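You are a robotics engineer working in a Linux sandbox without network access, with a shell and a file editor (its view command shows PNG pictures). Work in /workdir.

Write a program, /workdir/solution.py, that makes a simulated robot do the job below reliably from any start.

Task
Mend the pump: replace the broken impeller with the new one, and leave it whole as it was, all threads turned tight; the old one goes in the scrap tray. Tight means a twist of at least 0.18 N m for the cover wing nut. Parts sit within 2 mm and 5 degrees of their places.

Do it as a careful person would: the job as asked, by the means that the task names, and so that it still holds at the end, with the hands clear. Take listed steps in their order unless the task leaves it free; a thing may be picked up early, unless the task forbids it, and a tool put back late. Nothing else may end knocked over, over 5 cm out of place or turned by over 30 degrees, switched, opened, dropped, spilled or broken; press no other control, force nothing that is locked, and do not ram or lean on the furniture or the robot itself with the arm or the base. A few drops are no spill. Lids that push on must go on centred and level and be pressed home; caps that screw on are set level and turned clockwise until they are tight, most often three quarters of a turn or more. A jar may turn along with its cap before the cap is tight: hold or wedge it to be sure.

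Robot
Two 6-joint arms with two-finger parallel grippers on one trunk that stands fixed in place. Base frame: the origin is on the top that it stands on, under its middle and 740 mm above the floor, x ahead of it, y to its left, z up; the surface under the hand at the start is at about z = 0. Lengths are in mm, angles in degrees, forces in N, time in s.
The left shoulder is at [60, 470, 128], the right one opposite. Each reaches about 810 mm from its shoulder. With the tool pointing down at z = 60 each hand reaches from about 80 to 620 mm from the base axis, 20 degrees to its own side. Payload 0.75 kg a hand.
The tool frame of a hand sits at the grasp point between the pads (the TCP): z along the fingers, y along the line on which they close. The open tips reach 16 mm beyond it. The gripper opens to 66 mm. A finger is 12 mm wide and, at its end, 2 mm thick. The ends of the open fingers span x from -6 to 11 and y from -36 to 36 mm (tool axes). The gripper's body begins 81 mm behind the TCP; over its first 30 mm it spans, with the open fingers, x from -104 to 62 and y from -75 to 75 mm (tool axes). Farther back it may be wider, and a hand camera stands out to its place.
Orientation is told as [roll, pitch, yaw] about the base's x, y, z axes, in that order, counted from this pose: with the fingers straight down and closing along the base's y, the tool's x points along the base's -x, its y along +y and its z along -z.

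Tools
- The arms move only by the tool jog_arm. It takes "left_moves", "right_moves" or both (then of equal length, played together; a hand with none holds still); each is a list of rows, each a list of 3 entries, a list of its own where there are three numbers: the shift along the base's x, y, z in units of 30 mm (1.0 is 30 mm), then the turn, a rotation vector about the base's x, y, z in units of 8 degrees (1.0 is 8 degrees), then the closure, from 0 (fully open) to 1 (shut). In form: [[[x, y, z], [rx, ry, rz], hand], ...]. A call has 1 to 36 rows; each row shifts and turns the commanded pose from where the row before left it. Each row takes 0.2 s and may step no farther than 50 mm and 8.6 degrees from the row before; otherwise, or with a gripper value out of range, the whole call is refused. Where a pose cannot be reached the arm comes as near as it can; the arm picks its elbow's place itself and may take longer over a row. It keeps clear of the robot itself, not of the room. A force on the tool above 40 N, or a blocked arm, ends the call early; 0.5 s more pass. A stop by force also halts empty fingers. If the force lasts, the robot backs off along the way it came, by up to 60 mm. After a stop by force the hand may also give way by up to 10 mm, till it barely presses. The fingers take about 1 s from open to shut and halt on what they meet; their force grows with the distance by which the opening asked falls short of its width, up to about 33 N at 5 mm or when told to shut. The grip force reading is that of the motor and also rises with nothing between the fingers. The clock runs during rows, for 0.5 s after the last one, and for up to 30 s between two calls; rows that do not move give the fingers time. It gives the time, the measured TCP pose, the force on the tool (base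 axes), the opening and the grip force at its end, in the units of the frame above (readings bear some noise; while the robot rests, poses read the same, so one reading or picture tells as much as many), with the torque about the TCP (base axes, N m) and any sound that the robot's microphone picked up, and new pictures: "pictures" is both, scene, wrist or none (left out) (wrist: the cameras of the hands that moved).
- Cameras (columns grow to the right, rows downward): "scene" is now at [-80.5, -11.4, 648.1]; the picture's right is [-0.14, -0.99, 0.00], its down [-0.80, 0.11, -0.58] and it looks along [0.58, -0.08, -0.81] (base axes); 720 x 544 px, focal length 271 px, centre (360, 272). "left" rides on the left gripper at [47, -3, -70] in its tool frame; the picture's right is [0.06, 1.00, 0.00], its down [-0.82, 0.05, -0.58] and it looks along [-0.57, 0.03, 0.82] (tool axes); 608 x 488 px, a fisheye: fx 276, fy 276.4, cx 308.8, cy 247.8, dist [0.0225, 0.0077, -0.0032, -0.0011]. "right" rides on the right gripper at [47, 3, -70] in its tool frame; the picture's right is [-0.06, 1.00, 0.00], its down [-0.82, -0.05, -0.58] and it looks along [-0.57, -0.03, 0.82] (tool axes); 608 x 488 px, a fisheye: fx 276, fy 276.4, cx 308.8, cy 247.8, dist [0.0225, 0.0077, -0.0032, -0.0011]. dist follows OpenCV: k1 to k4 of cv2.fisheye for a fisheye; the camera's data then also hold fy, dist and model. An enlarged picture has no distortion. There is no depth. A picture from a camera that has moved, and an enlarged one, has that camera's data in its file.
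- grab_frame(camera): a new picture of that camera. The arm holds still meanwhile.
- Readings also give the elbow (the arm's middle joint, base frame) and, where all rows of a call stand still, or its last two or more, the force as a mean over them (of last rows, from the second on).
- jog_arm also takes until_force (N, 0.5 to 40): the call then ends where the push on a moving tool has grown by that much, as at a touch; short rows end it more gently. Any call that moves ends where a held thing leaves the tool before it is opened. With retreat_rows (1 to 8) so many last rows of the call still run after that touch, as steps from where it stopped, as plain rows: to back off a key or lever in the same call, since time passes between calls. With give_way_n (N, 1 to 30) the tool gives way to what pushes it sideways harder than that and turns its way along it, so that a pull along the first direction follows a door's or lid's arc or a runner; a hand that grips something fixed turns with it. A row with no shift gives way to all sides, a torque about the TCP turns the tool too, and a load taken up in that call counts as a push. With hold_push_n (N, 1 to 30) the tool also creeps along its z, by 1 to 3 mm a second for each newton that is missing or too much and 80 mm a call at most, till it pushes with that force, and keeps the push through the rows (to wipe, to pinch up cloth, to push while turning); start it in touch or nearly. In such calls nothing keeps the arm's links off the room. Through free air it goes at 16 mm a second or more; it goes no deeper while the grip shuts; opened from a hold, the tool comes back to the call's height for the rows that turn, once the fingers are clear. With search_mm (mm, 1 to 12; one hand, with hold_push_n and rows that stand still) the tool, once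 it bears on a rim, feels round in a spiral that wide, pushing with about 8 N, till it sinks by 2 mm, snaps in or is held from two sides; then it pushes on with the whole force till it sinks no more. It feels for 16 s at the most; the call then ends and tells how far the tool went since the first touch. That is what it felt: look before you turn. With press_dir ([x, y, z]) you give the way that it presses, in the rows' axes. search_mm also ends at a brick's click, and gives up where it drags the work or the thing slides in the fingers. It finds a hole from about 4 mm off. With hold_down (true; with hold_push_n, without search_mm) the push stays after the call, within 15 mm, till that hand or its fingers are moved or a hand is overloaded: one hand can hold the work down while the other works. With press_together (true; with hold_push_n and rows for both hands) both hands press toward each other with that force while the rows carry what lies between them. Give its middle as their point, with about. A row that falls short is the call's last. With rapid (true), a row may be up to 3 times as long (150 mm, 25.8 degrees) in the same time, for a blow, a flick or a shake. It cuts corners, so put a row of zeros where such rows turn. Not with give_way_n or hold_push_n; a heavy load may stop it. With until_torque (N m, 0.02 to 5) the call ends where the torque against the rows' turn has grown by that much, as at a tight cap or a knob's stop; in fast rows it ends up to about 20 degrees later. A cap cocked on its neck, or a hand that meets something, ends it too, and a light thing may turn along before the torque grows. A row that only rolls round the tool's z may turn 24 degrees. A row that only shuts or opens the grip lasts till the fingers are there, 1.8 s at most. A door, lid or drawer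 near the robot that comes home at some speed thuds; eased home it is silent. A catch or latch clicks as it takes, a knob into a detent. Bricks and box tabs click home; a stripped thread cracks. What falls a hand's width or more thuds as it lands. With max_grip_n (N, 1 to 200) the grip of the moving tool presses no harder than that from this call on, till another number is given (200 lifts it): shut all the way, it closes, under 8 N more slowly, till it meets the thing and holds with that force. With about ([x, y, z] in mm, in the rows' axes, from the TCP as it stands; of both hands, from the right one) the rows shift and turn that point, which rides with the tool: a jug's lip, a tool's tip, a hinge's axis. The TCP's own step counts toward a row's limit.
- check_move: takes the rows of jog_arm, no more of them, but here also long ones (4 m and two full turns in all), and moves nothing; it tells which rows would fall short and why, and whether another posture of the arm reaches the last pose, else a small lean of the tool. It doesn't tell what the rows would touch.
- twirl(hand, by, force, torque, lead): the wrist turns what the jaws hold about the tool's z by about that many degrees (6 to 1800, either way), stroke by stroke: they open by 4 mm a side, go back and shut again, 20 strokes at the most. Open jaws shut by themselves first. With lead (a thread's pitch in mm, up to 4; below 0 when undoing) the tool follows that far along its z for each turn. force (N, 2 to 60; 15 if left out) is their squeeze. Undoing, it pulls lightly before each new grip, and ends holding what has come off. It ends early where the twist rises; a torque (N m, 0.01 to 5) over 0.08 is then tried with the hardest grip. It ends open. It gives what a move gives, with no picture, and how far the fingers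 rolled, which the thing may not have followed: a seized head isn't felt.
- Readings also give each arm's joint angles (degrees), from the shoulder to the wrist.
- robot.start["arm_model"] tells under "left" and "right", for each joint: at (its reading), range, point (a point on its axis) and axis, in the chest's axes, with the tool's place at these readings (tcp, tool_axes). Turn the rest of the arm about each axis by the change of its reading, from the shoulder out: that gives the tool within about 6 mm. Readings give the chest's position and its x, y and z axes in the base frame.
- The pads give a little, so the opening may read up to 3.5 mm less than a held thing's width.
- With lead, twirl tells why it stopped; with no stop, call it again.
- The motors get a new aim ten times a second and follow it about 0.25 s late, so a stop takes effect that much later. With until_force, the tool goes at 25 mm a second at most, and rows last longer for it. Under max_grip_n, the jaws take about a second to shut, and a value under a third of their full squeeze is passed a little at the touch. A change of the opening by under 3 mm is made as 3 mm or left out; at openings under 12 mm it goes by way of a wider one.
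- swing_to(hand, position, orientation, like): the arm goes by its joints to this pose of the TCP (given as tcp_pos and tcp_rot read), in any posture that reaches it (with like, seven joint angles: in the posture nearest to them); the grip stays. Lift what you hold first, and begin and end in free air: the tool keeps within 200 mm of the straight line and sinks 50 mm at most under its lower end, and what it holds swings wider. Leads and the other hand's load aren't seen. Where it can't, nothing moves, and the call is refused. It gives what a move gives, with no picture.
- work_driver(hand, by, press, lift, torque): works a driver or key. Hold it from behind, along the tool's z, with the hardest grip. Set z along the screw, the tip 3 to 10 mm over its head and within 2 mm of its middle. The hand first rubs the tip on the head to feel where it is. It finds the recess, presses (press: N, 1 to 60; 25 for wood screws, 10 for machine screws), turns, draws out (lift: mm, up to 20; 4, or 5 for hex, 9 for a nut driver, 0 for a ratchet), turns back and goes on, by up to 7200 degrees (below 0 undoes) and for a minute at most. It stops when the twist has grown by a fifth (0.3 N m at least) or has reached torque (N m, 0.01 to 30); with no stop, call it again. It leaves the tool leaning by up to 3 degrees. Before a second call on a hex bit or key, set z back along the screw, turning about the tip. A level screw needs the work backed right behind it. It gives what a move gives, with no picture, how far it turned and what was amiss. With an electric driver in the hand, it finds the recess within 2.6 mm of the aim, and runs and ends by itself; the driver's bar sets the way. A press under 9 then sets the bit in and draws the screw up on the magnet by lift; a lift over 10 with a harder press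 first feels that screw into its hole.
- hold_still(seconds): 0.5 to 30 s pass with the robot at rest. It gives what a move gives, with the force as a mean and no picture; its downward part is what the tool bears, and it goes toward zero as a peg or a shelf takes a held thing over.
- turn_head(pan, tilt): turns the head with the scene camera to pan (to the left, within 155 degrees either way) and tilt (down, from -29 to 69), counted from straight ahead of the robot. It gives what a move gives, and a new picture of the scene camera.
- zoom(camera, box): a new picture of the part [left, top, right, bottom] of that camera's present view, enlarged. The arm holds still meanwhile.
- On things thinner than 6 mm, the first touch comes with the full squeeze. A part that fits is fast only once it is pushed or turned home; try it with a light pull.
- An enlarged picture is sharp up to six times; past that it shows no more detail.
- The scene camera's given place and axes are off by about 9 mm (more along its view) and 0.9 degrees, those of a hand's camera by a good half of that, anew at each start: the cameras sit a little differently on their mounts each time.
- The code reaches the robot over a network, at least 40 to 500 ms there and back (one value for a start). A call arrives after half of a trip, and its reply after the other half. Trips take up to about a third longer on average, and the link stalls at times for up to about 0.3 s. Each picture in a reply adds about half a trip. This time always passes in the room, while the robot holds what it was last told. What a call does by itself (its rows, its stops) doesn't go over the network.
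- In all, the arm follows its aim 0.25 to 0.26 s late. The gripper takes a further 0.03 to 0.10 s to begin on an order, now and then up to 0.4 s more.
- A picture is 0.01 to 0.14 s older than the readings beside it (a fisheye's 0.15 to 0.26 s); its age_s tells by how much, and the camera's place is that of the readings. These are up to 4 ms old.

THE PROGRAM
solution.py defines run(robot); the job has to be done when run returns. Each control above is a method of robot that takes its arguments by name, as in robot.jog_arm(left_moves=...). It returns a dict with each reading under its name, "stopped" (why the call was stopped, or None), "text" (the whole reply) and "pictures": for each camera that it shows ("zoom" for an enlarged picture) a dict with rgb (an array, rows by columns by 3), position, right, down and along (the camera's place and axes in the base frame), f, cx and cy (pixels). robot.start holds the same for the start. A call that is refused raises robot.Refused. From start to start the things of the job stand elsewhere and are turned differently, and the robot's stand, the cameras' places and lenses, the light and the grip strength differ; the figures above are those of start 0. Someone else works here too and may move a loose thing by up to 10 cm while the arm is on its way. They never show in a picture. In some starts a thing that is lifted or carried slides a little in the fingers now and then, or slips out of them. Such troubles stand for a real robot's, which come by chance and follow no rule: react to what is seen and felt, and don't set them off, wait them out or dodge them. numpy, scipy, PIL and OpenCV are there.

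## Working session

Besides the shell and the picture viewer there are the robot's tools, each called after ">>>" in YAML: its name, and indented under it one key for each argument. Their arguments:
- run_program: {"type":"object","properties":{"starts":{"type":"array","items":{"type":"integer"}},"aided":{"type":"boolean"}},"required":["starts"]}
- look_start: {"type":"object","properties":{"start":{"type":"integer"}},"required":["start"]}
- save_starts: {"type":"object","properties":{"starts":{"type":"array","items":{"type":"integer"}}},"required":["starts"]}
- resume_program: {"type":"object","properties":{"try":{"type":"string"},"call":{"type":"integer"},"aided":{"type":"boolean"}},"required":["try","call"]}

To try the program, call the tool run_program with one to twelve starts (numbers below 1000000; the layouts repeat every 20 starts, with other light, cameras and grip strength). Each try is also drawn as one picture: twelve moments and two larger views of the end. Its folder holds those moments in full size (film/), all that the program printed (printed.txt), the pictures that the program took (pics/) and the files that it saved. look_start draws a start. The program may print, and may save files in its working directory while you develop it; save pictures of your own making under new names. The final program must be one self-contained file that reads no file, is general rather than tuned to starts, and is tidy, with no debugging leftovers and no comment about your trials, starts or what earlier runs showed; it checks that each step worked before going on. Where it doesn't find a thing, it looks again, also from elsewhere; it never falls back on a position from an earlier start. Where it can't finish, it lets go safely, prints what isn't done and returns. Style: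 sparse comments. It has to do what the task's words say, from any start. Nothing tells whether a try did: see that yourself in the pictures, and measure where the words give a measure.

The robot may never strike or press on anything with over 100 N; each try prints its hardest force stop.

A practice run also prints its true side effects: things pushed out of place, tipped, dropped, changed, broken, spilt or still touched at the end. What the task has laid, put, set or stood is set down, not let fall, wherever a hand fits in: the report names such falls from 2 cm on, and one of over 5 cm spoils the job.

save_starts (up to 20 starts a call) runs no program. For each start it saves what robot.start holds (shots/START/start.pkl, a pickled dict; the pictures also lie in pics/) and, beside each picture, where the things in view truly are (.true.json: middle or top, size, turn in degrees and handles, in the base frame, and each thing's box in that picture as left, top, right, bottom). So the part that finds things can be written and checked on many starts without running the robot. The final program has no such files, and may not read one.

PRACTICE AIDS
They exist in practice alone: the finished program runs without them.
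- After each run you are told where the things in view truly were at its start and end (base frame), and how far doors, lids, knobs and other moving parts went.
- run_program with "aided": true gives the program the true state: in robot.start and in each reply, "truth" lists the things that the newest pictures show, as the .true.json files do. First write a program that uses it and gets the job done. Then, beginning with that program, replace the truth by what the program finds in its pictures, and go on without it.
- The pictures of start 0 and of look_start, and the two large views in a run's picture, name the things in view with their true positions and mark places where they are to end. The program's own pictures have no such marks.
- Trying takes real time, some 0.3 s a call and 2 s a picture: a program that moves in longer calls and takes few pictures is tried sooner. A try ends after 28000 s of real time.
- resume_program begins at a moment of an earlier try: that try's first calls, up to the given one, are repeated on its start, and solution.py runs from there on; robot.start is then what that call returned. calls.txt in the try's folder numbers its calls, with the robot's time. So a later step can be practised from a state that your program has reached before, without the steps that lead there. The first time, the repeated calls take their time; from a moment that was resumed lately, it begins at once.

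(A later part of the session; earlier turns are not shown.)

```bash
cd /workdir; cat src/e_hand.py src/f_find.py
```

```text
from b_arm import *
from d_parts import *


def camera_pose(picture):
    return pose(picture['position'], nearest_rotation(np.stack([picture[k] for k in ('right', 'down', 'along')], 1)))


def whitener(found, floor, about):
    """Weights for a fitted pose's error, with a least uncertainty that holds about the given point."""
    lever = np.eye(6)
    lever[:3, 3:] = np.radians(np.cross(about, np.eye(3)).T)
    spread = 4 * np.linalg.inv(found.information + 1e-4 * np.eye(6)) + lever @ np.diag(floor) ** 2 @ lever.T
    return np.linalg.cholesky(np.linalg.inv(spread)).T


class Hand(Arm):
    """An arm with its camera, calibrated on the fingers and on the pump."""

    def __init__(self, link, side):
        super().__init__(link, side)
        self.mount = self.given_mount = inv(self.reported) @ camera_pose(link.robot.start['pictures'][side])
        self.sightings, self.finger_sighting, self.calibrated = [], None, False
        self.part, self.grasp, self.way_back = None, None, None
        self.home = np.r_[250, 360 * np.sign(self.shoulder[1]), 220, 0, 0, 0]
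        self.home[5] = self.bearing(self.home)

    def view(self, picture):
        return View(picture, self.tool() @ self.mount, [(finger_solids(self.width), self.tool())])

    def look(self):
        return self.view(self.link.call('grab_frame', camera=self.side)['pictures'][self.side])

    def peer(self, p, radius):
        """An enlarged view round a point."""
        view = self.view(self.link.robot.start['pictures'][self.side])
        box = zoom_box(view, p, radius)
        return self.view(self.link.call('zoom', camera=self.side, box=box)['pictures']['zoom'])

    def find_fingers(self, pictures):
        views = [View(picture, self.mount) for picture in pictures]
        items = [(finger_edges(self.width), pose())]
        starts = [pose()]
        if self.finger_sighting is None:
            points, _, normals = views[0].outline(items)
            shifts = np.array(list(itertools.product(np.arange(-22, 23, 2.0), repeat=3)))
            scores = sum(view.score(view.project(points + shifts[:, None]), normals, 5) for view in views)
            starts = [pose(shifts[k]) for k in best_few(scores, shifts, 4, 5)]
        found = max((fit(views, items, T, [9, 9, 9, 0.7, 0.7, 0.7]) for T in starts), key=lambda f: f.quality)
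        if found.quality > 0.6:
            self.finger_sighting = (inv(self.mount) @ found.T, whitener(found, [0.15, 0.1, 0.3, 0.1, 0.15, 0.4], [4, 0, 10]))
            self.mount = inv(found.T) @ self.mount
        return found

    def adjust(self, pump):
        """Fits the joints' zero points, the arm's foot and the camera's mount to all sightings."""
        def unpack(x):
            return x[:6], x[6:9], self.given_mount @ nudge(x[9:])

        def errors(x):
            offsets, base, mount = unpack(x)
            out = [x / ([3] * 6 + [15, 15, 2] + [7] * 3 + [0.6] * 3)]
            if self.finger_sighting:
                out.append(self.finger_sighting[1] @ gap(inv(mount @ self.finger_sighting[0]), np.eye(4)))
            for q, seen, weight in self.sightings:
                out.append(weight @ gap(inv(pose(base) @ self.chain.forward(q + offsets) @ mount @ seen) @ pump, np.eye(4)))
            return np.concatenate(out)

        solved = least_squares(errors, np.zeros(15), loss='soft_l1', f_scale=2)
        self.offsets, self.base, self.mount = unpack(solved.x)
        return float(np.sqrt(np.mean(solved.fun[15:] ** 2)))

    def calibrate(self, items, pump):
        middle, pictures, self.sightings = apply(pump, [0, 0, 110]), [], []
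        self.adjust(pump)
        bearing = self.bearing(middle)
        for yaw, out, aside, height in ((0, 0, 0, 105), (-65, 0, 14, 95), (-130, -6, -8, 95), (-40, -16, 0, 130),
                                        (20, 12, 0, 85), (65, 0, -14, 95), (130, -6, 8, 95), (90, -8, 14, 100)):
            axis = rz(bearing) @ rot([aside, out, 0]) @ [0, 0, 1]
            for back in np.arange(0, 0.5, 0.04):
                d = unit(axis - back * rz(bearing)[:, 0])
                spec = tool_spec(pose(middle + height * d, turn_onto([0, 0, 1], d) @ rz(bearing + yaw) @ DOWN), bearing + yaw)
                if self.reaches(spec, 12):
                    break
            self.go(spec, spin=18, rest=2)
            pictures.append(self.link.call('grab_frame', camera=self.side)['pictures'][self.side])
            if self.finger_sighting is None or len(pictures) == 8:
                self.find_fingers(pictures)
            view = self.view(pictures[-1])
            starts = slide(view, items, pump, 36 if self.sightings else 76, 2 if self.sightings else 5)
            found = max((fit([view], items, T, [30, 30, 30, 6, 6, 6], (6, 4, 3, 2, 1.2, 0.8, 0.5)) for T in starts + [pump]),
                        key=lambda f: f.quality)
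            if found.quality > 0.58:
                self.sightings.append((self.q, inv(view.T) @ found.T, whitener(found, [0.25] * 3 + [0.1] * 3, [0, 0, 100])))
            misfit = self.adjust(pump)
            note(self.side, 'cal', round(found.quality, 2), gap(found.T @ up(100), pump @ up(100)), round(misfit, 2))
        note(self.side, self.offsets, self.base, gap(inv(self.given_mount) @ self.mount, np.eye(4)))
        self.calibrated = len(self.sightings) >= 5 and misfit < 2.5

    def distance(self, T):
        return norm(T[:2, 3] - self.shoulder[:2])

    def spec_for(self, T, grasp, period, yaw=None):
        """The tool's spec for a part at T, which may be turned by whole periods to bring the tool near this yaw."""
        yaw = self.bearing(T[:3, 3]) if yaw is None else yaw
        off = tool_spec(T @ inv(grasp), yaw)[5] - yaw
        return tool_spec(T @ spun(wrap(off, period) - off) @ inv(grasp), yaw)

    def rise(self, height, pace=12.0, **options):
        goal = self.spec()
        goal[2] += height
        self.go(self.within_reach(goal), pace=pace, **options)
        return goal[2] - self.spec()[2]

    def travel(self, goal, skyline=160.0):
        """Goes up, across and down, with all that hangs below the tool over the skyline."""
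        here = self.spec()
        hang = max(16.0, self.grasp[2, 3] + 2 if self.part else 0)
        way = [np.r_[spec[:2], max(spec[2], skyline + hang), spec[3:]] for spec in (here, here, goal, goal)]
        if norm(goal[:2] - here[:2]) < 15 and abs(goal[5] - here[5]) < 10:
            way = []
        self.go(*map(self.within_reach, way + [goal]), spin=18, rest=2)

    def park(self):
        if self.way_back:
            for q in self.way_back:
                self.swing(q, learn=False)
            self.way_back, self.doubt = None, np.full(6, 1.0)
        if norm(self.spec()[:3] - self.home[:3]) > 30:
            self.travel(self.home)

    def swing(self, goal, step=5.0, **options):
        n = int(np.abs(goal - self.q).max() / step) + 1
        self.follow([self.q + (goal - self.q) * k / n for k in range(1, n + 1)], **options)

    def flat_joints(self, p, contact):
        """Joint angles that bring a point of the tool to p, with the fingers pointing outward and nearly level."""
        def joints(x):
            return np.r_[x[:3], 0, x[3], -self.offsets[5] - self.offsets[3]]

        def errors(x):
            T = self.tool(joints(x))
            return np.r_[apply(T, contact) - p, 200 * (T[2, 2] + np.sin(np.radians(13)))]

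        return joints(least_squares(errors, [self.sign * self.bearing(p), -20, 120, -40]).x)


class Head:
    def __init__(self, link):
        self.link, self.picture = link, link.robot.start['pictures']['scene']

    def look(self, **turn):
        reply = self.link.call('turn_head', **turn) if turn else self.link.call('grab_frame', camera='scene')
        self.picture = reply['pictures']['scene']
        return View(self.picture, camera_pose(self.picture))

    def peer(self, p, radius):
        view = View(self.picture, camera_pose(self.picture))
        return View(self.link.call('zoom', camera='scene', box=zoom_box(view, p, radius))['pictures']['zoom'], view.T)


def zoom_box(view, p, radius):
    half = np.clip(radius * view.scale(p), view.size[0] / 12, view.size[1] / 2 - 1)
    half = np.array([half * (view.size[0] / view.size[1] if view.dist is None else 1), half])
    middle = np.clip(view.project(p), half, view.size - half - 1)
    return [int(v) for v in (*(middle - half), *(middle + half))]


class Link:
    def __init__(self, robot):
        self.robot = robot
        self.hands = [Hand(self, side) for side in ('left', 'right')]
        self.head = Head(self)

    def call(self, name, **arguments):
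        reply = getattr(self.robot, name)(**arguments)
        for hand in self.hands:
            if hand.side + '_tcp_pos' in reply:
                hand.read(reply)
        return reply


from e_hand import *

GOOD = 0.55


class Bench:
    """What is known of the things on the table, and the ways to find them."""

    def __init__(self, robot):
        self.link = Link(robot)
        self.hands, self.head = self.link.hands, self.link.head
        self.nuts, self.cover, self.screen, self.cap = [Nut(60), Nut(-60)], Cover(), Screen(), Cap()
        self.old, self.new = OldImpeller(), NewImpeller(mounted=False)
        self.parts = self.nuts + [self.cover, self.screen, self.cap, self.old, self.new]
        self.pump, self.tray = Pump(self.parts), Tray()

    def other(self, hand):
        return self.hands[hand is self.hands[0]]

    def lying(self, but=None):
        busy = [but] + [hand.part for hand in self.hands]
        return [part for part in self.parts if part.local is None and not part.lost and part not in busy]

    def in_the_way(self, thing):
        return [] if thing is self.pump or self.pump.lost else carried(self.pump.items(), self.pump.T)

    def examine(self, thing, centre, radius):
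        """Looks for a thing in an enlarged scene picture round a point on the table."""
        view = self.head.peer(centre + [0, 0, thing.height / 2], radius + 1.3 * thing.radius)
        others = self.in_the_way(thing)
        starts = sweep(view, thing.items(), [upright(centre, angle) for angle in thing.turns()], radius, 4, others)
        found = best_fit(view, thing.items(), starts, [10, 10, 8, 1, 1, 8], others)
        keep('examine', view, thing=type(thing).__name__, T=found.T, quality=found.quality)
        note('examine', thing.name, centre, round(found.quality, 2), found.T[:3, 3], round(heading(found.T)), thing.has_its_colour(view, found.T))
        if found.quality > GOOD and thing.has_its_colour(view, found.T):
            middle = np.array([0, 0, 0.6 * thing.height])
            T = upright(view.on_plane(view.project(apply(found.T, middle)), middle[2] + centre[2]) - middle, heading(found.T))
            if all(norm(part.T[:2, 3] - T[:2, 3]) > 15 for part in self.lying(thing)):
                return T
        return None

    def hunt(self, thing):
        """Searches the table with the scene camera: the likeliest places first, then outward from where it last was."""
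        for hand in self.hands:
            hand.park()
        grid = np.array(list(itertools.product(range(-40, 500, 100), range(-400, 401, 100), [2])), float)
        grid = grid[np.argsort(np.linalg.norm(grid - thing.T[:3, 3], axis=1))]
        for turn in ({}, {'pan': 25, 'tilt': 60}, {'pan': -25, 'tilt': 60}):
            view, places = self.head.look(**turn), []
            if thing.radius > 20:
                poses = [upright((250, y, 0), angle) for y in (-220, 220) for angle in range(0, min(thing.period, 180), 12)]
                likely = sweep(view, thing.items(), poses, 220, 12, self.in_the_way(thing))
                places = [(T[:3, 3] + [0, 0, 2], 20) for T in likely if thing.has_its_colour(view, T)]
            for centre, radius in places + [(centre, 55) for centre in grid if view.inside(view.project(centre))]:
                T = self.examine(thing, centre, radius)
                if T is not None:
                    thing.T, thing.lost = T, False
                    return
        raise Failed('the %s cannot be found' % thing.name)

    def need(self, thing):
        if thing.lost:
            self.hunt(thing)
        return thing.T

    def sight_pump(self, hand):
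        """The pump's pose as this hand's camera sees it now."""
        view = hand.look()
        if hand.part:
            view.blinds.append((hand.part.shape, hand.tool() @ hand.grasp))
        if self.other(hand).way_back:
            view.blinds.append((finger_solids(0), self.other(hand).tool()))
        found = scan(view, self.pump.items(), self.pump.T, [4, 4, 1, 0.3, 0.3, 3], 14, (0, -4, 4, -8, 8))
        keep('pump', view, T=found.T, quality=found.quality)
        note('pump', round(found.quality, 2), gap(found.T @ up(105), self.pump.T @ up(105)))
        if found.quality < GOOD:
            self.pump.lost = True
            raise Failed('the pump is not where it was')
        T = levelled(found.T, 105)
        self.pump.T = upright(T[:3, 3] * [1, 1, 0], heading(T))
        return T

    def sight_part(self, hand, part, T, radius, sigma=(4, 4, 1.5, 0.4, 0.4, 8)):
        view = hand.peer(apply(T, [0, 0, part.height / 2]), 1.15 * part.radius + radius)
        found = scan(view, part.items(), T, sigma, radius, wrap(part.turns(), part.period))
        keep('part', view, thing=type(part).__name__, T=found.T, quality=found.quality)
        note('part', part.name, round(found.quality, 2), gap(found.T, T))
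        return found.T if found.quality > GOOD and part.has_its_colour(view, found.T) else None

    def sight_held(self, hand):
        """Measures how the part lies in the fingers."""
        part, T = hand.part, hand.tool() @ hand.grasp
        if hand.width < part.width - 5:
            raise Failed('the %s has slipped out' % part.name)
        view, sigma = hand.peer(apply(T, [0, 0, part.height / 2]), 1.1 * part.radius + 10), [3, 3, 2, 2, 2, 6]
        found = fit([view], part.items(), T, sigma)
        if found.quality < 0.72:
            swung = [hand.tool() @ nudge([0, 0, 12, 0, angle, 0]) @ up(-12) @ hand.grasp for angle in (0, -7, 7, -15, 15, -25, 25)]
            starts = [start for S in swung for start in slide(view, part.items(), S, int(4 * view.scale(T[:3, 3])) * 2, 1)]
            found = max(found, best_fit(view, part.items(), starts, [3, 3, 3, 4, 4, 8]), key=lambda f: f.quality)
        keep('held', view, thing=type(part).__name__, T=found.T, quality=found.quality)
        note('held', part.name, round(found.quality, 2), gap(inv(hand.tool()) @ found.T, hand.grasp), 'width', hand.width)
        if found.quality > GOOD:
            hand.grasp = inv(hand.tool()) @ found.T
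        return found.quality > GOOD

    def free_spot(self, part, hands):
        """A bare place on the table at which these hands can set the part down and take it up again."""
        view = self.head.look()
        x, y = np.meshgrid(np.arange(-60, 480, 4.0), np.arange(-440, 440, 4.0), indexing='ij')
        points = np.stack([x, y, 0 * x], -1)
        pixels = view.project(points)
        hue = np.diff(np.log(view.sample(cv2.GaussianBlur(view.rgb.astype(np.float32), (0, 0), 1), pixels) + 6), axis=-1)
        seen = view.inside(pixels)
        bare = seen & (np.linalg.norm(hue - np.median(hue[seen & (x < 250) & (abs(y) < 330)], 0), axis=-1) < 0.2)
        room = 4 * cv2.distanceTransform(np.pad(bare, 1).astype(np.uint8), cv2.DIST_L2, 5)[1:-1, 1:-1]
        for thing in self.lying(part) + [self.pump]:
            room = np.minimum(room, np.linalg.norm(points - thing.T[:3, 3], axis=-1) - thing.radius - 8)
        reach = np.array([np.linalg.norm(points[..., :2] - hand.shoulder[:2], axis=-1) for hand in hands])
        cost = np.abs(reach - 310).max(0) + 0.6 * np.linalg.norm(points - self.pump.T[:3, 3], axis=-1)
        cost += 8 * np.maximum(max(part.radius, 18) + 28 - room, 0)
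        usable = (room > max(part.radius, 18) + 10) & (reach.min(0) > 235) & (reach.max(0) < 545) & (np.hypot(x, y) > 140)
        keep('spot', view, bare=bare, usable=usable)
        for p in points[usable][np.argsort(cost[usable])]:
            specs = [hand.spec_for(pose(p), part.grasp, 1) for hand in hands]
            if all(self.has_room(spec) and hand.reaches(spec, 10) for hand, spec in zip(hands, specs)):
                return p
        raise Failed('there is no free place for the ' + part.name)

    def has_room(self, spec):
        """Whether the gripper's body stays clear of the pump and of the robot's trunk."""
        posts = [(apply(self.pump.T, p), r) for p, r in (((0, 0, 108), 50), ((60, 0, 132), 22), ((-60, 0, 132), 22), ((0, 0, 148), 24))]
        for top, radius in posts + [(np.array([0, 0, 700.0]), 35)]:
            p = apply(inv(tool_pose(spec)), top)
            if p[2] < -81 and norm(p[:2] - np.clip(p[:2], (-104, -75), (62, 75))) < radius:
                return False
        return True
```

```bash
cd /workdir; cat src/g_job.py
```

```text
from f_find import *

TIGHT = 0.34
FEELERS = ((0, 0), (1, 0), (-1, 0), (0, 1), (0, -1), (2, 0), (-2, 0), (0, 0))


def above(spec, height):
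    return np.r_[spec[:2], spec[2] + height, spec[3:]]


class Job(Bench):
    def steps(self):
        outer = self.nuts + [self.cover, self.screen, self.cap]
        return ([('find the pump, the new impeller and the scrap tray', self.get_ready, None)]
                + [('take off the ' + part.name, self.take_off, part) for part in outer]
                + [('put the broken impeller in the scrap tray', self.scrap, self.old)]
                + [('fit the ' + part.name, self.mount, part) for part in [self.new] + outer[::-1]])

    def get_ready(self, _):
        for hand in self.hands:
            hand.park()
        for thing in (self.pump, self.tray, self.new):
            self.need(thing)
        for hand in sorted(self.hands, key=lambda hand: -hand.distance(self.pump.T)):
            if not hand.calibrated:
                self.other(hand).park()
                hand.calibrate(self.pump.items(), self.pump.T)
            if not hand.calibrated:
                self.pump.lost = True
                raise Failed('the %s camera does not make out the pump' % hand.side)

    def seat(self, part):
        return self.need(self.pump) @ (part.seat if part.local is None else part.local)

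    def hand_for(self, part, T):
        """Of the hands that can work at the part's seat, the one nearest to T."""
        able = [hand for hand in self.hands
                if hand.reaches(above(hand.spec_for(self.seat(part), part.grasp, 1), part.entry + 12), 4)]
        if not able:
            return min(self.hands, key=lambda hand: hand.distance(self.seat(part)))
        return min(able, key=lambda hand: hand.distance(T))

    def hover(self, hand, part, T, yaw=None):
        self.other(hand).park()
        hand.closure = closure_for(part.opening)
        spec = hand.spec_for(T, part.grasp, part.period, yaw)
        hand.travel(above(spec, max(part.height - part.tip + 14, 150 - spec[2] if T[2, 3] > 50 else 30)))

    def grip(self, hand, part, T, yaw=None):
        goal = hand.spec_for(T, part.grasp, part.period, yaw)
        over = above(goal, part.height - part.tip + (12 if part is self.old else 5))
        hand.go(over, pace=14, spin=18)
        hand.settle(over, within=(1.5, 3, 1.5, 3))
        hand.go(goal, pace=7, learn=False)
        if hand.spec()[2] > goal[2] + 3.5:
            raise Failed('the fingers do not get down to the ' + part.name)
        hand.settle(goal, within=(0.7, 0.9, 1, 2), tries=5)
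        hand.jaws(0)
        note('grip', part.name, hand.width, hand.spec() - goal, hand.trims)
        if abs(hand.width - part.width) > 3:
            raise Failed('the fingers missed the ' + part.name)
        hand.part, hand.grasp = part, inv(hand.tool()) @ T

    def release(self, hand):
        part, hand.part = hand.part, None
        hand.ease()
        T = hand.tool() @ hand.grasp
        hand.jaws(part.opening)
        hand.rise(max(part.height - part.tip + 14, 150 - hand.spec()[2] if T[2, 3] > 50 else 30), rest=2)
        return T

    def take_off(self, part):
        if part.local is not None:
            hand = self.hand_for(part, self.seat(part))
            {Nut: self.unscrew, Cap: self.pull_cap}.get(type(part), self.lift_out)(hand, part)
        for hand in self.hands:
            if hand.part is part:
                self.lay(hand, self.free_spot(part, [hand]))
        self.need(part)

    def lift_out(self, hand, part):
        self.hover(hand, part, self.seat(part))
        self.grip(hand, part, self.sight_pump(hand) @ part.local)
        if hand.rise(part.entry + 4, pace=5, learn=False) > 8:
            raise Failed('the %s sticks' % part.name)
        part.local = None

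    def pick(self, hand, part):
        for _ in range(3):
            self.hover(hand, part, part.T)
            T = self.sight_part(hand, part, part.T, 24)
            if T is None:
                part.lost = True
                raise Failed('the %s is not where it was' % part.name)
            moved, part.T = norm(T[:2, 3] - part.T[:2, 3]), levelled(T, part.tip)
            if moved < 8:
                break
        self.grip(hand, part, part.T)
        hand.rise(15, pace=8)

    def lay(self, hand, p):
        part = hand.part
        self.other(hand).park()
        hand.travel(above(hand.spec_for(pose(p), hand.grasp, 1), 45))
        self.sight_held(hand)
        goal = hand.spec_for(pose(p), hand.grasp, 1)
        hand.go(above(goal, 8), pace=14)
        hand.settle(above(goal, 8), within=(3, 1.5, 1.2, 5))
        hand.go(above(goal, -2.5), pace=4, learn=False)
        note('lay', part.name, hand.spec() - goal)
        if hand.spec()[2] > goal[2] + 5.5:
            raise Failed('something lies under the ' + part.name)
        part.T = upright(np.r_[self.release(hand)[:2, 3], p[2]], heading(tool_pose(goal) @ hand.grasp))
        T = self.sight_part(hand, part, part.T, 10)
        part.T, part.lost = part.T if T is None else levelled(T), T is None

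    def fetch(self, hand, part):
        """Gets the part into this hand, by way of the other one and the table if need be."""
        other = self.other(hand)
        if part not in (hand.part, other.part):
            self.pick(other if hand.distance(self.need(part)) > 565 else hand, part)
        if other.part is part:
            self.lay(other, self.free_spot(part, self.hands))
            self.need(part)
            self.pick(hand, part)

    def scrap(self, part):
        hand = min(self.hands, key=lambda hand: hand.distance(self.need(self.tray)))
        if part.local is not None:
            self.lift_out(self.hand_for(part, self.tray.T), part)
        if not self.in_tray(part):
            self.fetch(hand, part)
            self.other(hand).park()
            hand.travel(above(hand.spec_for(self.tray.T, hand.grasp, 1), 130))
            view = hand.look()
            view.blinds.append((part.shape, hand.tool() @ hand.grasp))
            found = scan(view, self.tray.items(), self.tray.T, [8, 8, 2, 0.5, 0.5, 5], 24, (0, -6, 6))
            keep('tray', view, T=found.T, quality=found.quality)
            note('tray', round(found.quality, 2), gap(found.T, self.tray.T))
            if found.quality < GOOD or not self.tray.has_its_colour(view, found.T):
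                self.tray.lost = True
                raise Failed('the scrap tray is not where it was')
            self.tray.T = levelled(found.T)
            self.lay(hand, apply(self.tray.T, [0, 0, 4]))
        if not self.in_tray(part):
            raise Failed('the broken impeller is not in the scrap tray')

    def in_tray(self, part):
        if any(hand.part is part for hand in self.hands):
            return False
        return np.abs(apply(inv(self.tray.T), self.need(part)[:3, 3])[:2]).max() < 42

    def brace(self, hand):
        """Lays the shut fingers across the housing's rim, clear of the studs, and presses the pump down."""
        centre, out, best = self.pump.T[:3, 3], rz(hand.bearing(self.pump.T[:3, 3])), -np.inf
        for side in np.arange(-32, 33, 4.0):
            p = centre + out @ [-np.sqrt(41 ** 2 - side ** 2), side, 105]
            studs = (apply(self.pump.T, [[60, 0, 0], [-60, 0, 0]]) - p) @ out
            room = min(abs(across) if along < 10 else 99 for along, across, _ in studs)
            merit = min(room, 22) - abs(side) / 200 - np.abs(apply(inv(self.pump.T), p)[:2] / (80, 60)).max()
            if merit > best:
                best, spot = merit, p
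        contact = (11.5, 0, 4)
        far, near, down = (hand.flat_joints(spot + d, contact) for d in (out @ [-60, 0, 70], [0, 0, 22], [0, 0, -4]))
        hand.closure, hand.way_back = 1.0, [near, far, hand.q.copy()]
        hand.swing(far, learn=False)
        hand.doubt = np.full(6, 1.0)
        hand.swing(near, 2)
        hand.swing(down, 1, learn=False)
        hand.held = hand.q.copy()
        for force in (4, 7, 10, 13, 16, 19):
            hand.bear([0, 0, -force], contact)
            note('brace', force, apply(hand.tool(), contact) - spot, hand.force)
            if norm(hand.force) > 19:
                break
        if abs(apply(hand.tool(), contact)[2] - spot[2]) > 6:
            raise Failed('the holding hand is not on the rim')

    def pull_cap(self, hand, cap):
        holder = self.other(hand)
        yaw = holder.bearing(self.pump.T[:3, 3])
        yaw = hand.bearing(self.pump.T[:3, 3]) + np.clip(wrap(yaw - hand.bearing(self.pump.T[:3, 3])), -155, 155)
        self.hover(hand, cap, self.seat(cap), yaw)
        self.sight_pump(hand)
        self.brace(holder)
        self.grip(hand, cap, self.sight_pump(hand) @ cap.local, yaw)
        start = hand.spec()
        for force in range(8, 45, 3):
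            hand.bear([0, 0, force])
            note('pull', force, hand.spec() - start, hand.force, hand.width, holder.force, holder.tool()[2, 3])
            if hand.spec()[2] > start[2] + 14:
                break
        hand.held = hand.q.copy()
        hand.go(hand.within_reach(above(start, 58)), learn=False)
        if not self.sight_held(hand):
            raise Failed('the red cap has not come off')
        cap.local = None
        holder.park()

    def stroke_yaw(self, hand, T, sense):
        """Where the tool has to stand for a long stroke with the wings between the fingers."""
        start = hand.bearing(T[:3, 3]) - 70 * sense
        return start + wrap(heading(T) - start, 180)

    def regrip(self, hand, nut, T, sense, look):
        yaw = self.stroke_yaw(hand, T, sense)
        hand.roll(yaw - hand.spec()[5], nut.opening)
        if look:
            seen = self.sight_part(hand, nut, T, 4, (1.5, 1.5, 1, 0.3, 0.3, 10))
            T = T if seen is None else levelled(seen, 5)
            yaw += wrap(heading(T) - yaw, 180) * (abs(wrap(heading(T) - yaw, 180) + yaw - hand.bearing(T[:3, 3])) < 165)
        hand.settle(hand.spec_for(T, nut.grasp, 1, yaw), within=(1.0, 1.2, 1, 4), tries=4)
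        return T

    def stroke(self, hand, T, sense, **options):
        """Shuts the fingers and turns the nut until the wrist stands a quarter turn past its middle."""
        start, stopped = hand.spec(), False
        try:
            hand.roll(hand.bearing(start) + 90 * sense - start[5], 0, **options)
        except Stopped:
            if not options:
                raise
            stopped = True
        turned = hand.spec()[5] - start[5]
        note('stroke', round(turned), hand.width, hand.spec() - start, hand.moment[2], hand.trims)
        return T @ upright((0, 0, turned / 360), turned), stopped

    def comes_free(self, hand):
        height = hand.spec()[2]
        hand.held = hand.q.copy()
        hand.bear([0, 0, 9])
        free = hand.spec()[2] > height + 5
        note('tug', hand.spec()[2] - height, hand.force)
        if free:
            hand.ease()
        else:
            hand.bear([0, 0, 0])
        return free

    def reach_nut(self, hand, nut, sense):
        self.hover(hand, nut, self.seat(nut), self.stroke_yaw(hand, self.seat(nut), sense))
        T = self.sight_part(hand, nut, self.sight_pump(hand) @ nut.local, 5, (1.5, 1.5, 1, 0.3, 0.3, 10))
        if T is None:
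            raise Failed('the wing nut is not to be seen on its stud')
        T = levelled(T, 5)
        self.grip(hand, nut, T, self.stroke_yaw(hand, T, sense))
        hand.part = None
        return T

    def note_nut(self, nut, T):
        nut.local = upright((nut.seat[0, 3], 0, T[2, 3]), heading(T) - heading(self.pump.T))

    def unscrew(self, hand, nut):
        T = self.reach_nut(hand, nut, 1)
        for count in range(20):
            T, _ = self.stroke(hand, T, 1)
            self.note_nut(nut, T)
            if T[2, 3] > nut.level + 5 and self.comes_free(hand):
                hand.part, hand.grasp, nut.local = nut, nut.grasp, None
                return
            T = self.regrip(hand, nut, T, 1, count % 3 == 0 or abs(hand.width - nut.width) > 0.5)
        raise Failed('the wing nut does not come off')

    def approaches(self, hand, part, yaw=None):
        """Brings the held part down onto its guide, each time a little elsewhere; yields the tool's spec at the seat."""
        period = 1 if isinstance(part, Nut) else part.period
        clear = max(part.entry, 118 - part.level) + 10
        self.other(hand).park()
        spec = above(hand.spec_for(self.seat(part), hand.grasp, period, yaw), clear + 6)
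        hand.travel(spec + np.r_[rz(spec[5])[:2, 0] * min(8 + 0.7 * part.radius, 32), 0, 0, 0, 0])
        if not self.sight_held(hand):
            raise Failed('the %s lies askew in the fingers' % part.name)
        seat = self.sight_pump(hand) @ part.seat
        if isinstance(part, Nut):
            seat = self.sight_stud(hand, seat)
        hand.go(hand.within_reach(above(hand.spec_for(seat, hand.grasp, period, yaw), clear)))
        for dx, dy in FEELERS:
            goal = hand.spec_for(pose(rz(spec[5]) @ [1.1 * dx, 1.1 * dy, 0]) @ seat, hand.grasp, period, yaw)
            over = above(goal, part.entry + 2.5)
            if hand.spec()[2] < over[2]:
                hand.rise(over[2] + 2 - hand.spec()[2], pace=5, learn=False)
            hand.go(over, pace=10, spin=18)
            miss = hand.settle(over, hand.grasp[:3, 3], (0.35, 0.9, 0.7, 0.45 if part is self.cover else 2))
            hand.go(above(goal, max(part.entry - 8, -2)), pace=2.5, learn=False)
            note('approach', part.name, (dx, dy), round(miss, 2), hand.trims, gap(hand.tool() @ hand.grasp, tool_pose(goal) @ hand.grasp), hand.force)
            keep('touch', hand.peer(apply(seat, [0, 0, 10]), 1.1 * part.radius + 12), tool=hand.tool(), grasp=hand.grasp, seat=seat)
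            yield goal
        raise Failed('the %s does not go on' % part.name)

    def sight_stud(self, hand, seat):
        T = seat @ up(-Nut.level)
        view = hand.peer(apply(T, [0, 0, 116]), 15)
        view.blinds.append((hand.part.shape, hand.tool() @ hand.grasp))
        cover = [(self.cover.shape, self.pump.T @ self.cover.local)]
        found = fit([view], [(self.pump.stud, pose())], T, [1, 1] + [0.01] * 4, (1.2, 0.8, 0.5, 0.4), cover)
        keep('stud', view, T=found.T, quality=found.quality)
        note('stud', round(found.quality, 2), gap(found.T, T))
        return (found.T if found.quality > GOOD else T) @ up(Nut.level)

    def mount(self, part):
        holding = [hand for hand in self.hands if hand.part is part]
        if part.local is None:
            hand = self.hand_for(part, holding[0].tool() if holding else self.need(part))
            self.fetch(hand, part)
            {Nut: self.start_nut, Cap: self.press_cap}.get(type(part), self.slide_on)(hand, part)
        if isinstance(part, Nut):
            self.tighten(self.hand_for(part, self.seat(part)), part)

    def push(self, hand, height, forces):
        """Presses harder and harder until the tool has come down to this height."""
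        hand.held = hand.q.copy()
        for force in forces:
            if hand.spec()[2] < height:
                break
            hand.bear([0, 0, -force])
            note('push', force, round(hand.spec()[2] - height, 2), hand.force, hand.width, hand.spec())
        return hand.spec()[2] < height

    def slide_on(self, hand, part):
        for goal in self.approaches(hand, part):
            if hand.spec()[2] < goal[2] + part.entry - 3.2:
                hand.go(above(goal, -2.5), pace=4, learn=False)
                note('down', hand.spec() - goal, hand.force)
                if self.push(hand, goal[2] + 1.8, (5, 8, 11)):
                    break
        self.confirm(hand, part)

    def press_cap(self, hand, cap):
        for goal in self.approaches(hand, cap):
            self.push(hand, goal[2] + 1.0, range(6, 40, 3))
            if hand.spec()[2] < goal[2] + 2 and not self.comes_free(hand):
                break
        self.confirm(hand, cap)

    def confirm(self, hand, part):
        """Lets go and looks whether the part sits in its place."""
        part.local = inv(self.pump.T) @ self.release(hand)
        pump = self.sight_pump(hand)
        T = self.sight_part(hand, part, pump @ part.local, 4, (2, 2, 1.5, 1.5, 1.5, 5))
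        if T is not None:
            part.local = inv(pump) @ T
        note('seated', part.name, gap(part.local, part.seat))

    def start_nut(self, hand, nut):
        for _ in self.approaches(hand, nut, hand.bearing(self.seat(nut)[:3, 3]) + 150):
            hand.roll(-300)
            note('started', hand.spec(), hand.force, hand.moment)
            if not self.comes_free(hand):
                break
        self.note_nut(nut, hand.tool() @ hand.grasp)
        self.release(hand)

    def tighten(self, hand, nut):
        T = self.reach_nut(hand, nut, -1)
        for count in range(20):
            T, stopped = self.stroke(hand, T, -1, step=23 if T[2, 3] > nut.level + 1.8 else 12, until_torque=0.1)
            self.note_nut(nut, T)
            if (stopped or hand.moment[2] > 0.12) and self.pull_tight(hand):
                break
            T = self.regrip(hand, nut, T, -1, count % 3 == 0 or stopped or abs(hand.width - nut.width) > 0.5)
        else:
            raise Failed('the wing nut does not get tight')
        hand.roll(3, nut.opening)
        hand.rise(30, rest=2)
        pump = self.sight_pump(hand)
        T = self.sight_part(hand, nut, T, 4, (1.5, 1.5, 1, 0.3, 0.3, 10))
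        note('tight', None if T is None else gap(inv(pump) @ T, nut.seat))
        if T is None or T[2, 3] - pump[2, 3] > nut.level + 1.8:
            raise Failed('the wing nut is not down on the cover')
        self.note_nut(nut, T)

    def pull_tight(self, hand):
        twists = [0.0]
        while abs(hand.q[5]) < 160 and len(twists) < 18:
            hand.roll(-4, step=8)
            twists.append(hand.moment[2])
            if min(twists[-2:]) > TIGHT - 0.04 and twists[-1] > TIGHT:
                note('twists', np.array(twists), hand.width)
                return True
        note('twists short', np.array(twists), hand.width)
        return False

    def recover(self):
        """After a mishap: notes what has been dropped, lets go of what is fixed, and comes clear."""
        for hand in sorted(self.hands, key=lambda hand: bool(hand.way_back)):
            part = hand.part
            if part and part.local is None and hand.width < part.width - 5:
                part.T, part.lost, hand.part = upright(hand.tool()[:3, 3] * [1, 1, 0]), True, None
            elif part and part.local is not None:
                hand.part = None
            if hand.way_back:
                hand.park()
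            elif hand.spec()[2] < 170:
                hand.ease()
                if not hand.part and hand.closure > 0.9:
                    hand.jaws(hand.width + 14)
                hand.rise(175 - hand.spec()[2], learn=False)

    def persist(self, step, part, tries=5):
        for attempt in range(tries):
            try:
                if attempt:
                    self.recover()
                step(part)
                return True
            except (Failed, self.link.robot.Refused) as why:
                print('Trouble:', why)
                note('TROUBLE', why)
        return False

    def finish(self, _):
        for hand in self.hands:
            if hand.part:
                self.lay(hand, self.free_spot(hand.part, [hand]))
            hand.park()


def run(robot):
    job = Job(robot)
    steps = job.steps()
    while steps and job.persist(*steps[0][1:]):
        del steps[0]
    if steps:
        job.persist(lambda _: job.recover(), None, 2)
        print('Not done: ' + '; '.join(text for text, _, _ in steps))
    job.persist(job.finish, None, 3)
```

```bash
cd /workdir; cat src/x_dev.py src/y_run.py src/dev.py tmp/f2.py; cat tmp/cfg.py
```

```text
import pickle, os, time
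np.set_printoptions(suppress=True, linewidth=200, precision=2)
DEV = dict(n=0, t=0.0, views=[], truth=None)


def note(*a):
    with open('log.txt', 'a') as f:
        print('[%d %.0f]' % (DEV['n'], DEV['t']), *a, file=f)


class Spy:
    def __init__(self, robot, start=None):
        self._robot, self.start = robot, start or robot.start

    def __getstate__(self):
        return {'start': self.start}

    def __getattr__(self, name):
        if name.startswith('_'):
        thing = getattr(self._robot, name)
        if name == 'Refused':
            return thing

        def call(**k):
            DEV['n'] += 1
            r = thing(**k)
            DEV['t'] = r.get('t', DEV['t'])
            DEV['last'] = r
            if r.get('truth'):
                DEV['truth'] = r['truth']
            if r.get('stopped'):
                note('STOPPED', name, r['stopped'])
            for line in r.get('text', '').split('\n'):
                if line and not line.startswith(('t:', 'left_', 'right_', 'chest', 'head', 'taken', 'stopped')):
                    note('TEXT', line[:200])
            return r
        return call


def keep(tag, view, **extra):
    os.makedirs('views', exist_ok=True)
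    d = dict(view.__dict__)
    d.pop('image'), d.pop('_maps')
    d['blinds'] = [(s.__dict__, T) for s, T in d['blinds']]
    d['rgb'] = cv2.imencode('.jpg', d['rgb'], [cv2.IMWRITE_JPEG_QUALITY, 96])[1]
    pickle.dump((d, extra, DEV['truth']), open('views/%04d_%s.pkl' % (DEV['n'], tag), 'wb'))
    return view


class _P(pickle.Pickler):
    def persistent_id(self, o):
        if isinstance(o, type) and globals().get(o.__name__) is o and o.__module__ == Spy.__module__:
            return o.__name__


class _U(pickle.Unpickler):
    def persistent_load(self, name):
        return globals()[name]


def checkpoint(tag, state):
    _P(open('ck_%s.pkl' % tag, 'wb'), 2).dump((DEV['n'], state))
    note('CHECKPOINT', tag)


def restore(path):
    DEV['n'], state = _U(open(path, 'rb')).load()
    return state


def run(robot):
    t0 = time.time()
    if RESUME:
        job, k = restore(RESUME); job.link.robot._robot = robot
        for h in job.hands: h.read(robot.start)
    else:
        job, k = Job(Spy(robot)), 0
    steps = job.steps(); bad = None
    for k in range(k, min(len(steps), UNTIL)):
        note('STEP', k, steps[k][0], 'wall %.0f' % (time.time() - t0))
        if not job.persist(*steps[k][1:], tries=TRIES):
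            bad = steps[k][0]; break
        checkpoint('%02d' % (k + 1), (job, k + 1))
    if bad: print('Not done:', bad)
    if FINISH:
        if bad: job.persist(lambda _: job.recover(), None, 2)
        job.persist(job.finish, None, 3)
    note('END wall %.0f' % (time.time() - t0))
import json,glob,pickle,numpy as np,cv2,os
def loadpic(path):
    d=json.load(open(path[:-4]+'.json'))
    for k in ('position','right','down','along','dist'):
        if k in d: d[k]=np.array(d[k],float)
    d['rgb']=cv2.imread(path)[:,:,::-1].copy()
    return d
def sheet(ims,out,cols=3,size=None):
    if size: ims=[cv2.resize(i,(int(i.shape[1]*size/max(i.shape[:2])),int(i.shape[0]*size/max(i.shape[:2]))),interpolation=cv2.INTER_AREA) for i in ims]
    h=max(i.shape[0] for i in ims); w=max(i.shape[1] for i in ims)
    I=[cv2.copyMakeBorder(i,0,h-i.shape[0],0,w-i.shape[1],0) for i in ims]
    while len(I)%cols: I.append(I[0]*0)
    cv2.imwrite(out,np.vstack([np.hstack(I[k:k+cols]) for k in range(0,len(I),cols)]))
def refine(builder,G,keys,views,Ts,masks,iters=3,Rs=(3,2),R=2.5,verbose=True):
    import vis0 as V
    from scipy.spatial.transform import Rotation as Rot
    G=dict(G)
    for it in range(iters):
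        m=builder(G);ms=[builder({**G,k:G[k]+1e-4}) for k in keys];H=np.eye(len(keys))*1e-1;b=np.zeros(len(keys));gs=[]
        for j,(v,mask) in enumerate(zip(views,masks)):
            T,info=V.fit(v,m,Ts[j],Rs,mask);Ts[j]=T;gs.append(info['good']);eye=V.inv(T)[:3,3]
            PA=m.edges(eye)[0];from scipy.spatial import cKDTree
            idx=cKDTree(PA).query(info['P'])[1];P,tg,n,w,r=[info[k] for k in ('P','tg','n','w','r')]
            res=lambda T,P:((v.proj(V.app(T,P))-tg)*n).sum(1)
            def pts(mm):
                Q=mm.edges(eye)[0]
                return Q[idx] if len(Q)==len(PA) else P
            Jg=np.stack([(res(T,pts(mm))-r)/1e-4 for mm in ms],1)
            Jp=np.stack([(res(T@V.pose(e[:3]*1e-4,Rot.from_rotvec(e[3:]*1e-4).as_matrix()),P)-r)/1e-4 for e in np.eye(6)],1)
            W=w/(1+(r/.5)**2);A=np.linalg.inv(Jp.T@(Jp*W[:,None])+np.eye(6)*1e-3);B=Jg.T@(Jp*W[:,None])
            H+=Jg.T@(Jg*W[:,None])-B@A@B.T;b+=Jg.T@(W*r)-B@A@(Jp.T@(W*r))
        d=-np.linalg.solve(H,b)
        for k,x in zip(keys,d): G[k]+=x
        if verbose: print(np.round(np.mean(gs),3),{k:round(float(G[k]),2) for k in keys})
    return G
def plot(series,w=600,h=300,title=''):
    im=np.full((h,w,3),255,np.uint8);cols=[(0,0,0),(0,0,255),(0,160,0),(255,0,0),(200,0,200),(0,160,200),(200,160,0),(120,120,120)]
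    S=[(np.arange(len(s)),np.asarray(s,float)) if not isinstance(s,tuple) else s for s in series]
    lo=min(s[1].min() for s in S);hi=max(s[1].max() for s in S)+1e-6;x0=min(s[0].min() for s in S);x1=max(s[0].max() for s in S)+1e-6
    Y=lambda y:h-10-(y-lo)/(hi-lo)*(h-30);st=10**np.floor(np.log10((hi-lo)/2.5));st*=2 if (hi-lo)/st>12 else 1
    for y in np.arange(np.ceil(lo/st)*st,hi,st):
        cv2.line(im,(40,int(Y(y))),(w,int(Y(y))),(220,220,220));cv2.putText(im,'%g'%round(y,3),(0,int(Y(y))+4),0,.4,(0,0,0))
    for (x,y),c in zip(S,cols*3):
        P=np.c_[45+(x-x0)/(x1-x0)*(w-55),Y(y)].astype(np.int32);cv2.polylines(im,[P],False,c,1,cv2.LINE_AA)
        for p in P: cv2.circle(im,tuple(map(int,p)),2,c,-1)
    cv2.putText(im,title,(50,13),0,.5,(0,0,0));return im
def draw(v,items,k=1,others=(),crop=None,im=None,col=(0,255,0)):
    if im is None: im=cv2.resize(v.rgb[:,:,::-1],None,fx=k,fy=k,interpolation=cv2.INTER_CUBIC)
    px=v.outline(items,others)[1] if items else []
    for p in px: cv2.circle(im,tuple((((p+.5)*k-.5)*8).round().astype(int)),7,col,-1,cv2.LINE_AA,3)
    if crop and len(px):
        lo=np.maximum((px.min(0)*k-crop).astype(int),0);hi=(px.max(0)*k+crop).astype(int);im=im[lo[1]:hi[1],lo[0]:hi[0]]
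    return im
def refine2(G,keys,obs,iters=4,reach=(1.5,1,.7,.5),prior=3.,show=True):
    """obs: dicts with views, build(G)->items, T, sigma, others"""
    import c_sight as S
    from scipy.spatial import cKDTree
    G=dict(G);G0=dict(G)
    for it in range(iters):
        rc=reach[min(it,len(reach)-1)];H=np.eye(len(keys))/prior**2;b=np.array([G[k]-G0[k] for k in keys])/prior**2;qs=[]
        for o in obs:
            items=o['build'](G);alts=[o['build']({**G,k:G[k]+1e-4}) for k in keys];o.setdefault('T0',o['T'])
            f=S.fit(o['views'],items,o['T'],o['sigma'],(rc,rc),o.get('others',()),o['T0']);T=o['T']=f.T;qs.append(f.quality);o['q']=f.quality
            n=len(keys);HH=np.zeros((n+6,n+6));bb=np.zeros(n+6);HH[n:,n:]=np.diag(1/np.array(o['sigma'],float)**2)
            bb[n:]=HH[n:,n:]@S.gap(S.inv(o['T0'])@T,np.eye(4))
            for v in o['views']:
                P,uv,nn=v.outline(S.carried(items,T),o.get('others',()))
                if len(P)<6: continue
                span=max(2,rc*v.scale(P.mean(0)));d,w=v.match(uv,nn,span);tg=uv+d[:,None]*nn
                allp=lambda its:np.vstack([S.apply(L,s.edges(S.apply(S.inv(L),v.T[:3,3]))[0]) for s,L in S.carried(its,T)])
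                A=allp(items);idx=cKDTree(A).query(P)[1];res=lambda Q:((v.project(Q)-tg)*nn).sum(1);r=res(P);J=[]
                for al in alts:
                    B=allp(al);J.append((res(B[idx])-r)/1e-4 if len(B)==len(A) else r*0)
                for e in np.eye(6): J.append((res(S.apply(T@S.nudge(e*1e-4)@S.inv(T),P))-r)/1e-4)
                J=np.array(J).T;W=16*w/(span**2+16*r**2);HH+=J.T@(J*W[:,None]);bb+=J.T@(W*r)
            K=HH[:n,n:]@np.linalg.inv(HH[n:,n:]);H+=HH[:n,:n]-K@HH[n:,:n];b+=bb[:n]-K@bb[n:]
        for k,x in zip(keys,-np.linalg.solve(H,b)): G[k]+=x
    sd=np.sqrt(np.diag(np.linalg.inv(H)))
    if show: print(np.round(np.mean(qs),3),' '.join('%s=%.2f(%.2f)'%(k,G[k],s) for k,s in zip(keys,sd)))
    return G
def loadview(path):
    import c_sight as S
    d,extra,truth=pickle.load(open(path,'rb'));v=S.View.__new__(S.View);v.__dict__.update(d);v._maps={}
    if v.rgb.ndim<3: v.rgb=cv2.imdecode(v.rgb,1)
    v.image=cv2.GaussianBlur(np.sqrt(v.rgb.astype(np.float32)+8)*16,(0,0),.8);B=[]
    for sd,T in v.blinds:
        s=S.Shape(1);s.__dict__.update(sd);B.append((s,T))
    v.blinds=B;v.extra=extra;v.truth=truth;v.name=os.path.basename(path)[:-4];return v
def views(run,pat='*'):
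    return [loadview(p) for p in sorted(glob.glob('/workdir/runs/%s*/views/*_%s.pkl'%(run,pat)))]
def label(im,t):
    im=np.ascontiguousarray(im);cv2.putText(im,t,(3,14),0,.5,(0,0,0),3);cv2.putText(im,t,(3,14),0,.5,(255,255,255),1);return im
def show(vs,out='tmp/a.jpg',cols=4,size=450,gamma=.8):
    sheet([label(cv2.resize((255*(v.rgb[:,:,::-1]/255.)**gamma).astype(np.uint8),None,fx=size/max(v.size),fy=size/max(v.size),interpolation=cv2.INTER_AREA),v.name) for v in vs],out,cols)
import sys,time;sys.path.insert(0,'src');sys.path.insert(0,'.')
from dev import *
import solution as S
from solution import *
S.keep=lambda tag,view,**k:S.DEV.update(k);S.note=lambda *a:None
class R:
    def __init__(s,k): s.start=pickle.load(open('shots/%d/start.pkl'%k,'rb'))
    def grab_frame(s,camera): return s.start
ims=[]
for k in range(20):
    th=json.load(open('shots/%d/pics/000_scene.true.json'%k))['things'];g=lambda n:[t for t in th if t['name']==n and 'centre' in t][0]
    j=Job(R(k));c=g('pump cover');j.pump.T=upright((*c['centre'][:2],0),c['yaw']);j.pump.lost=False;out=str(k);v=j.head.look();im=v.rgb[:,:,::-1].copy()
    tr=upright(g('scrap tray')['centre']);ni=upright(g('new impeller')['centre'])
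    for p in j.nuts+[j.cover,j.screen,j.cap,j.old,j.new]:
        h=j.hand_for(p,{j.old:tr,j.new:ni}.get(p,j.seat(p)));hs=[h]
        if p in (j.old,j.new):
            if h.side==('left' if p is j.old else 'right'): continue
            hs=j.hands
        try: q=j.free_spot(p,hs)
        except Failed: out+=' FAIL '+p.name;continue
        if len(hs)==1: p.local=None;p.lost=False;p.T=pose(q)
        out+=' %s%s(%d,%d)'%(p.name.split()[-1],h.side[0].upper(),q[0],q[1])
        a=np.linspace(0,6.3,30);cv2.polylines(im,[v.project(q+p.radius*np.c_[np.cos(a),np.sin(a),0*a]).astype(np.int32)],True,(0,255,0))
    x,y=np.meshgrid(np.arange(-60,480,4.0),np.arange(-440,440,4.0),indexing='ij');px=v.project(np.stack([x,y,0*x],-1))[~DEV['bare']].astype(int);px=px[v.inside(px)][::2];im[px[:,1],px[:,0]]=(255,0,255)
    print(out);ims.append(label(im[150:,60:660],str(k)))
sheet(ims[:12],'tmp/a.jpg',3)
RESUME, UNTIL, TRIES, FINISH = None, 99, 2, 0
```

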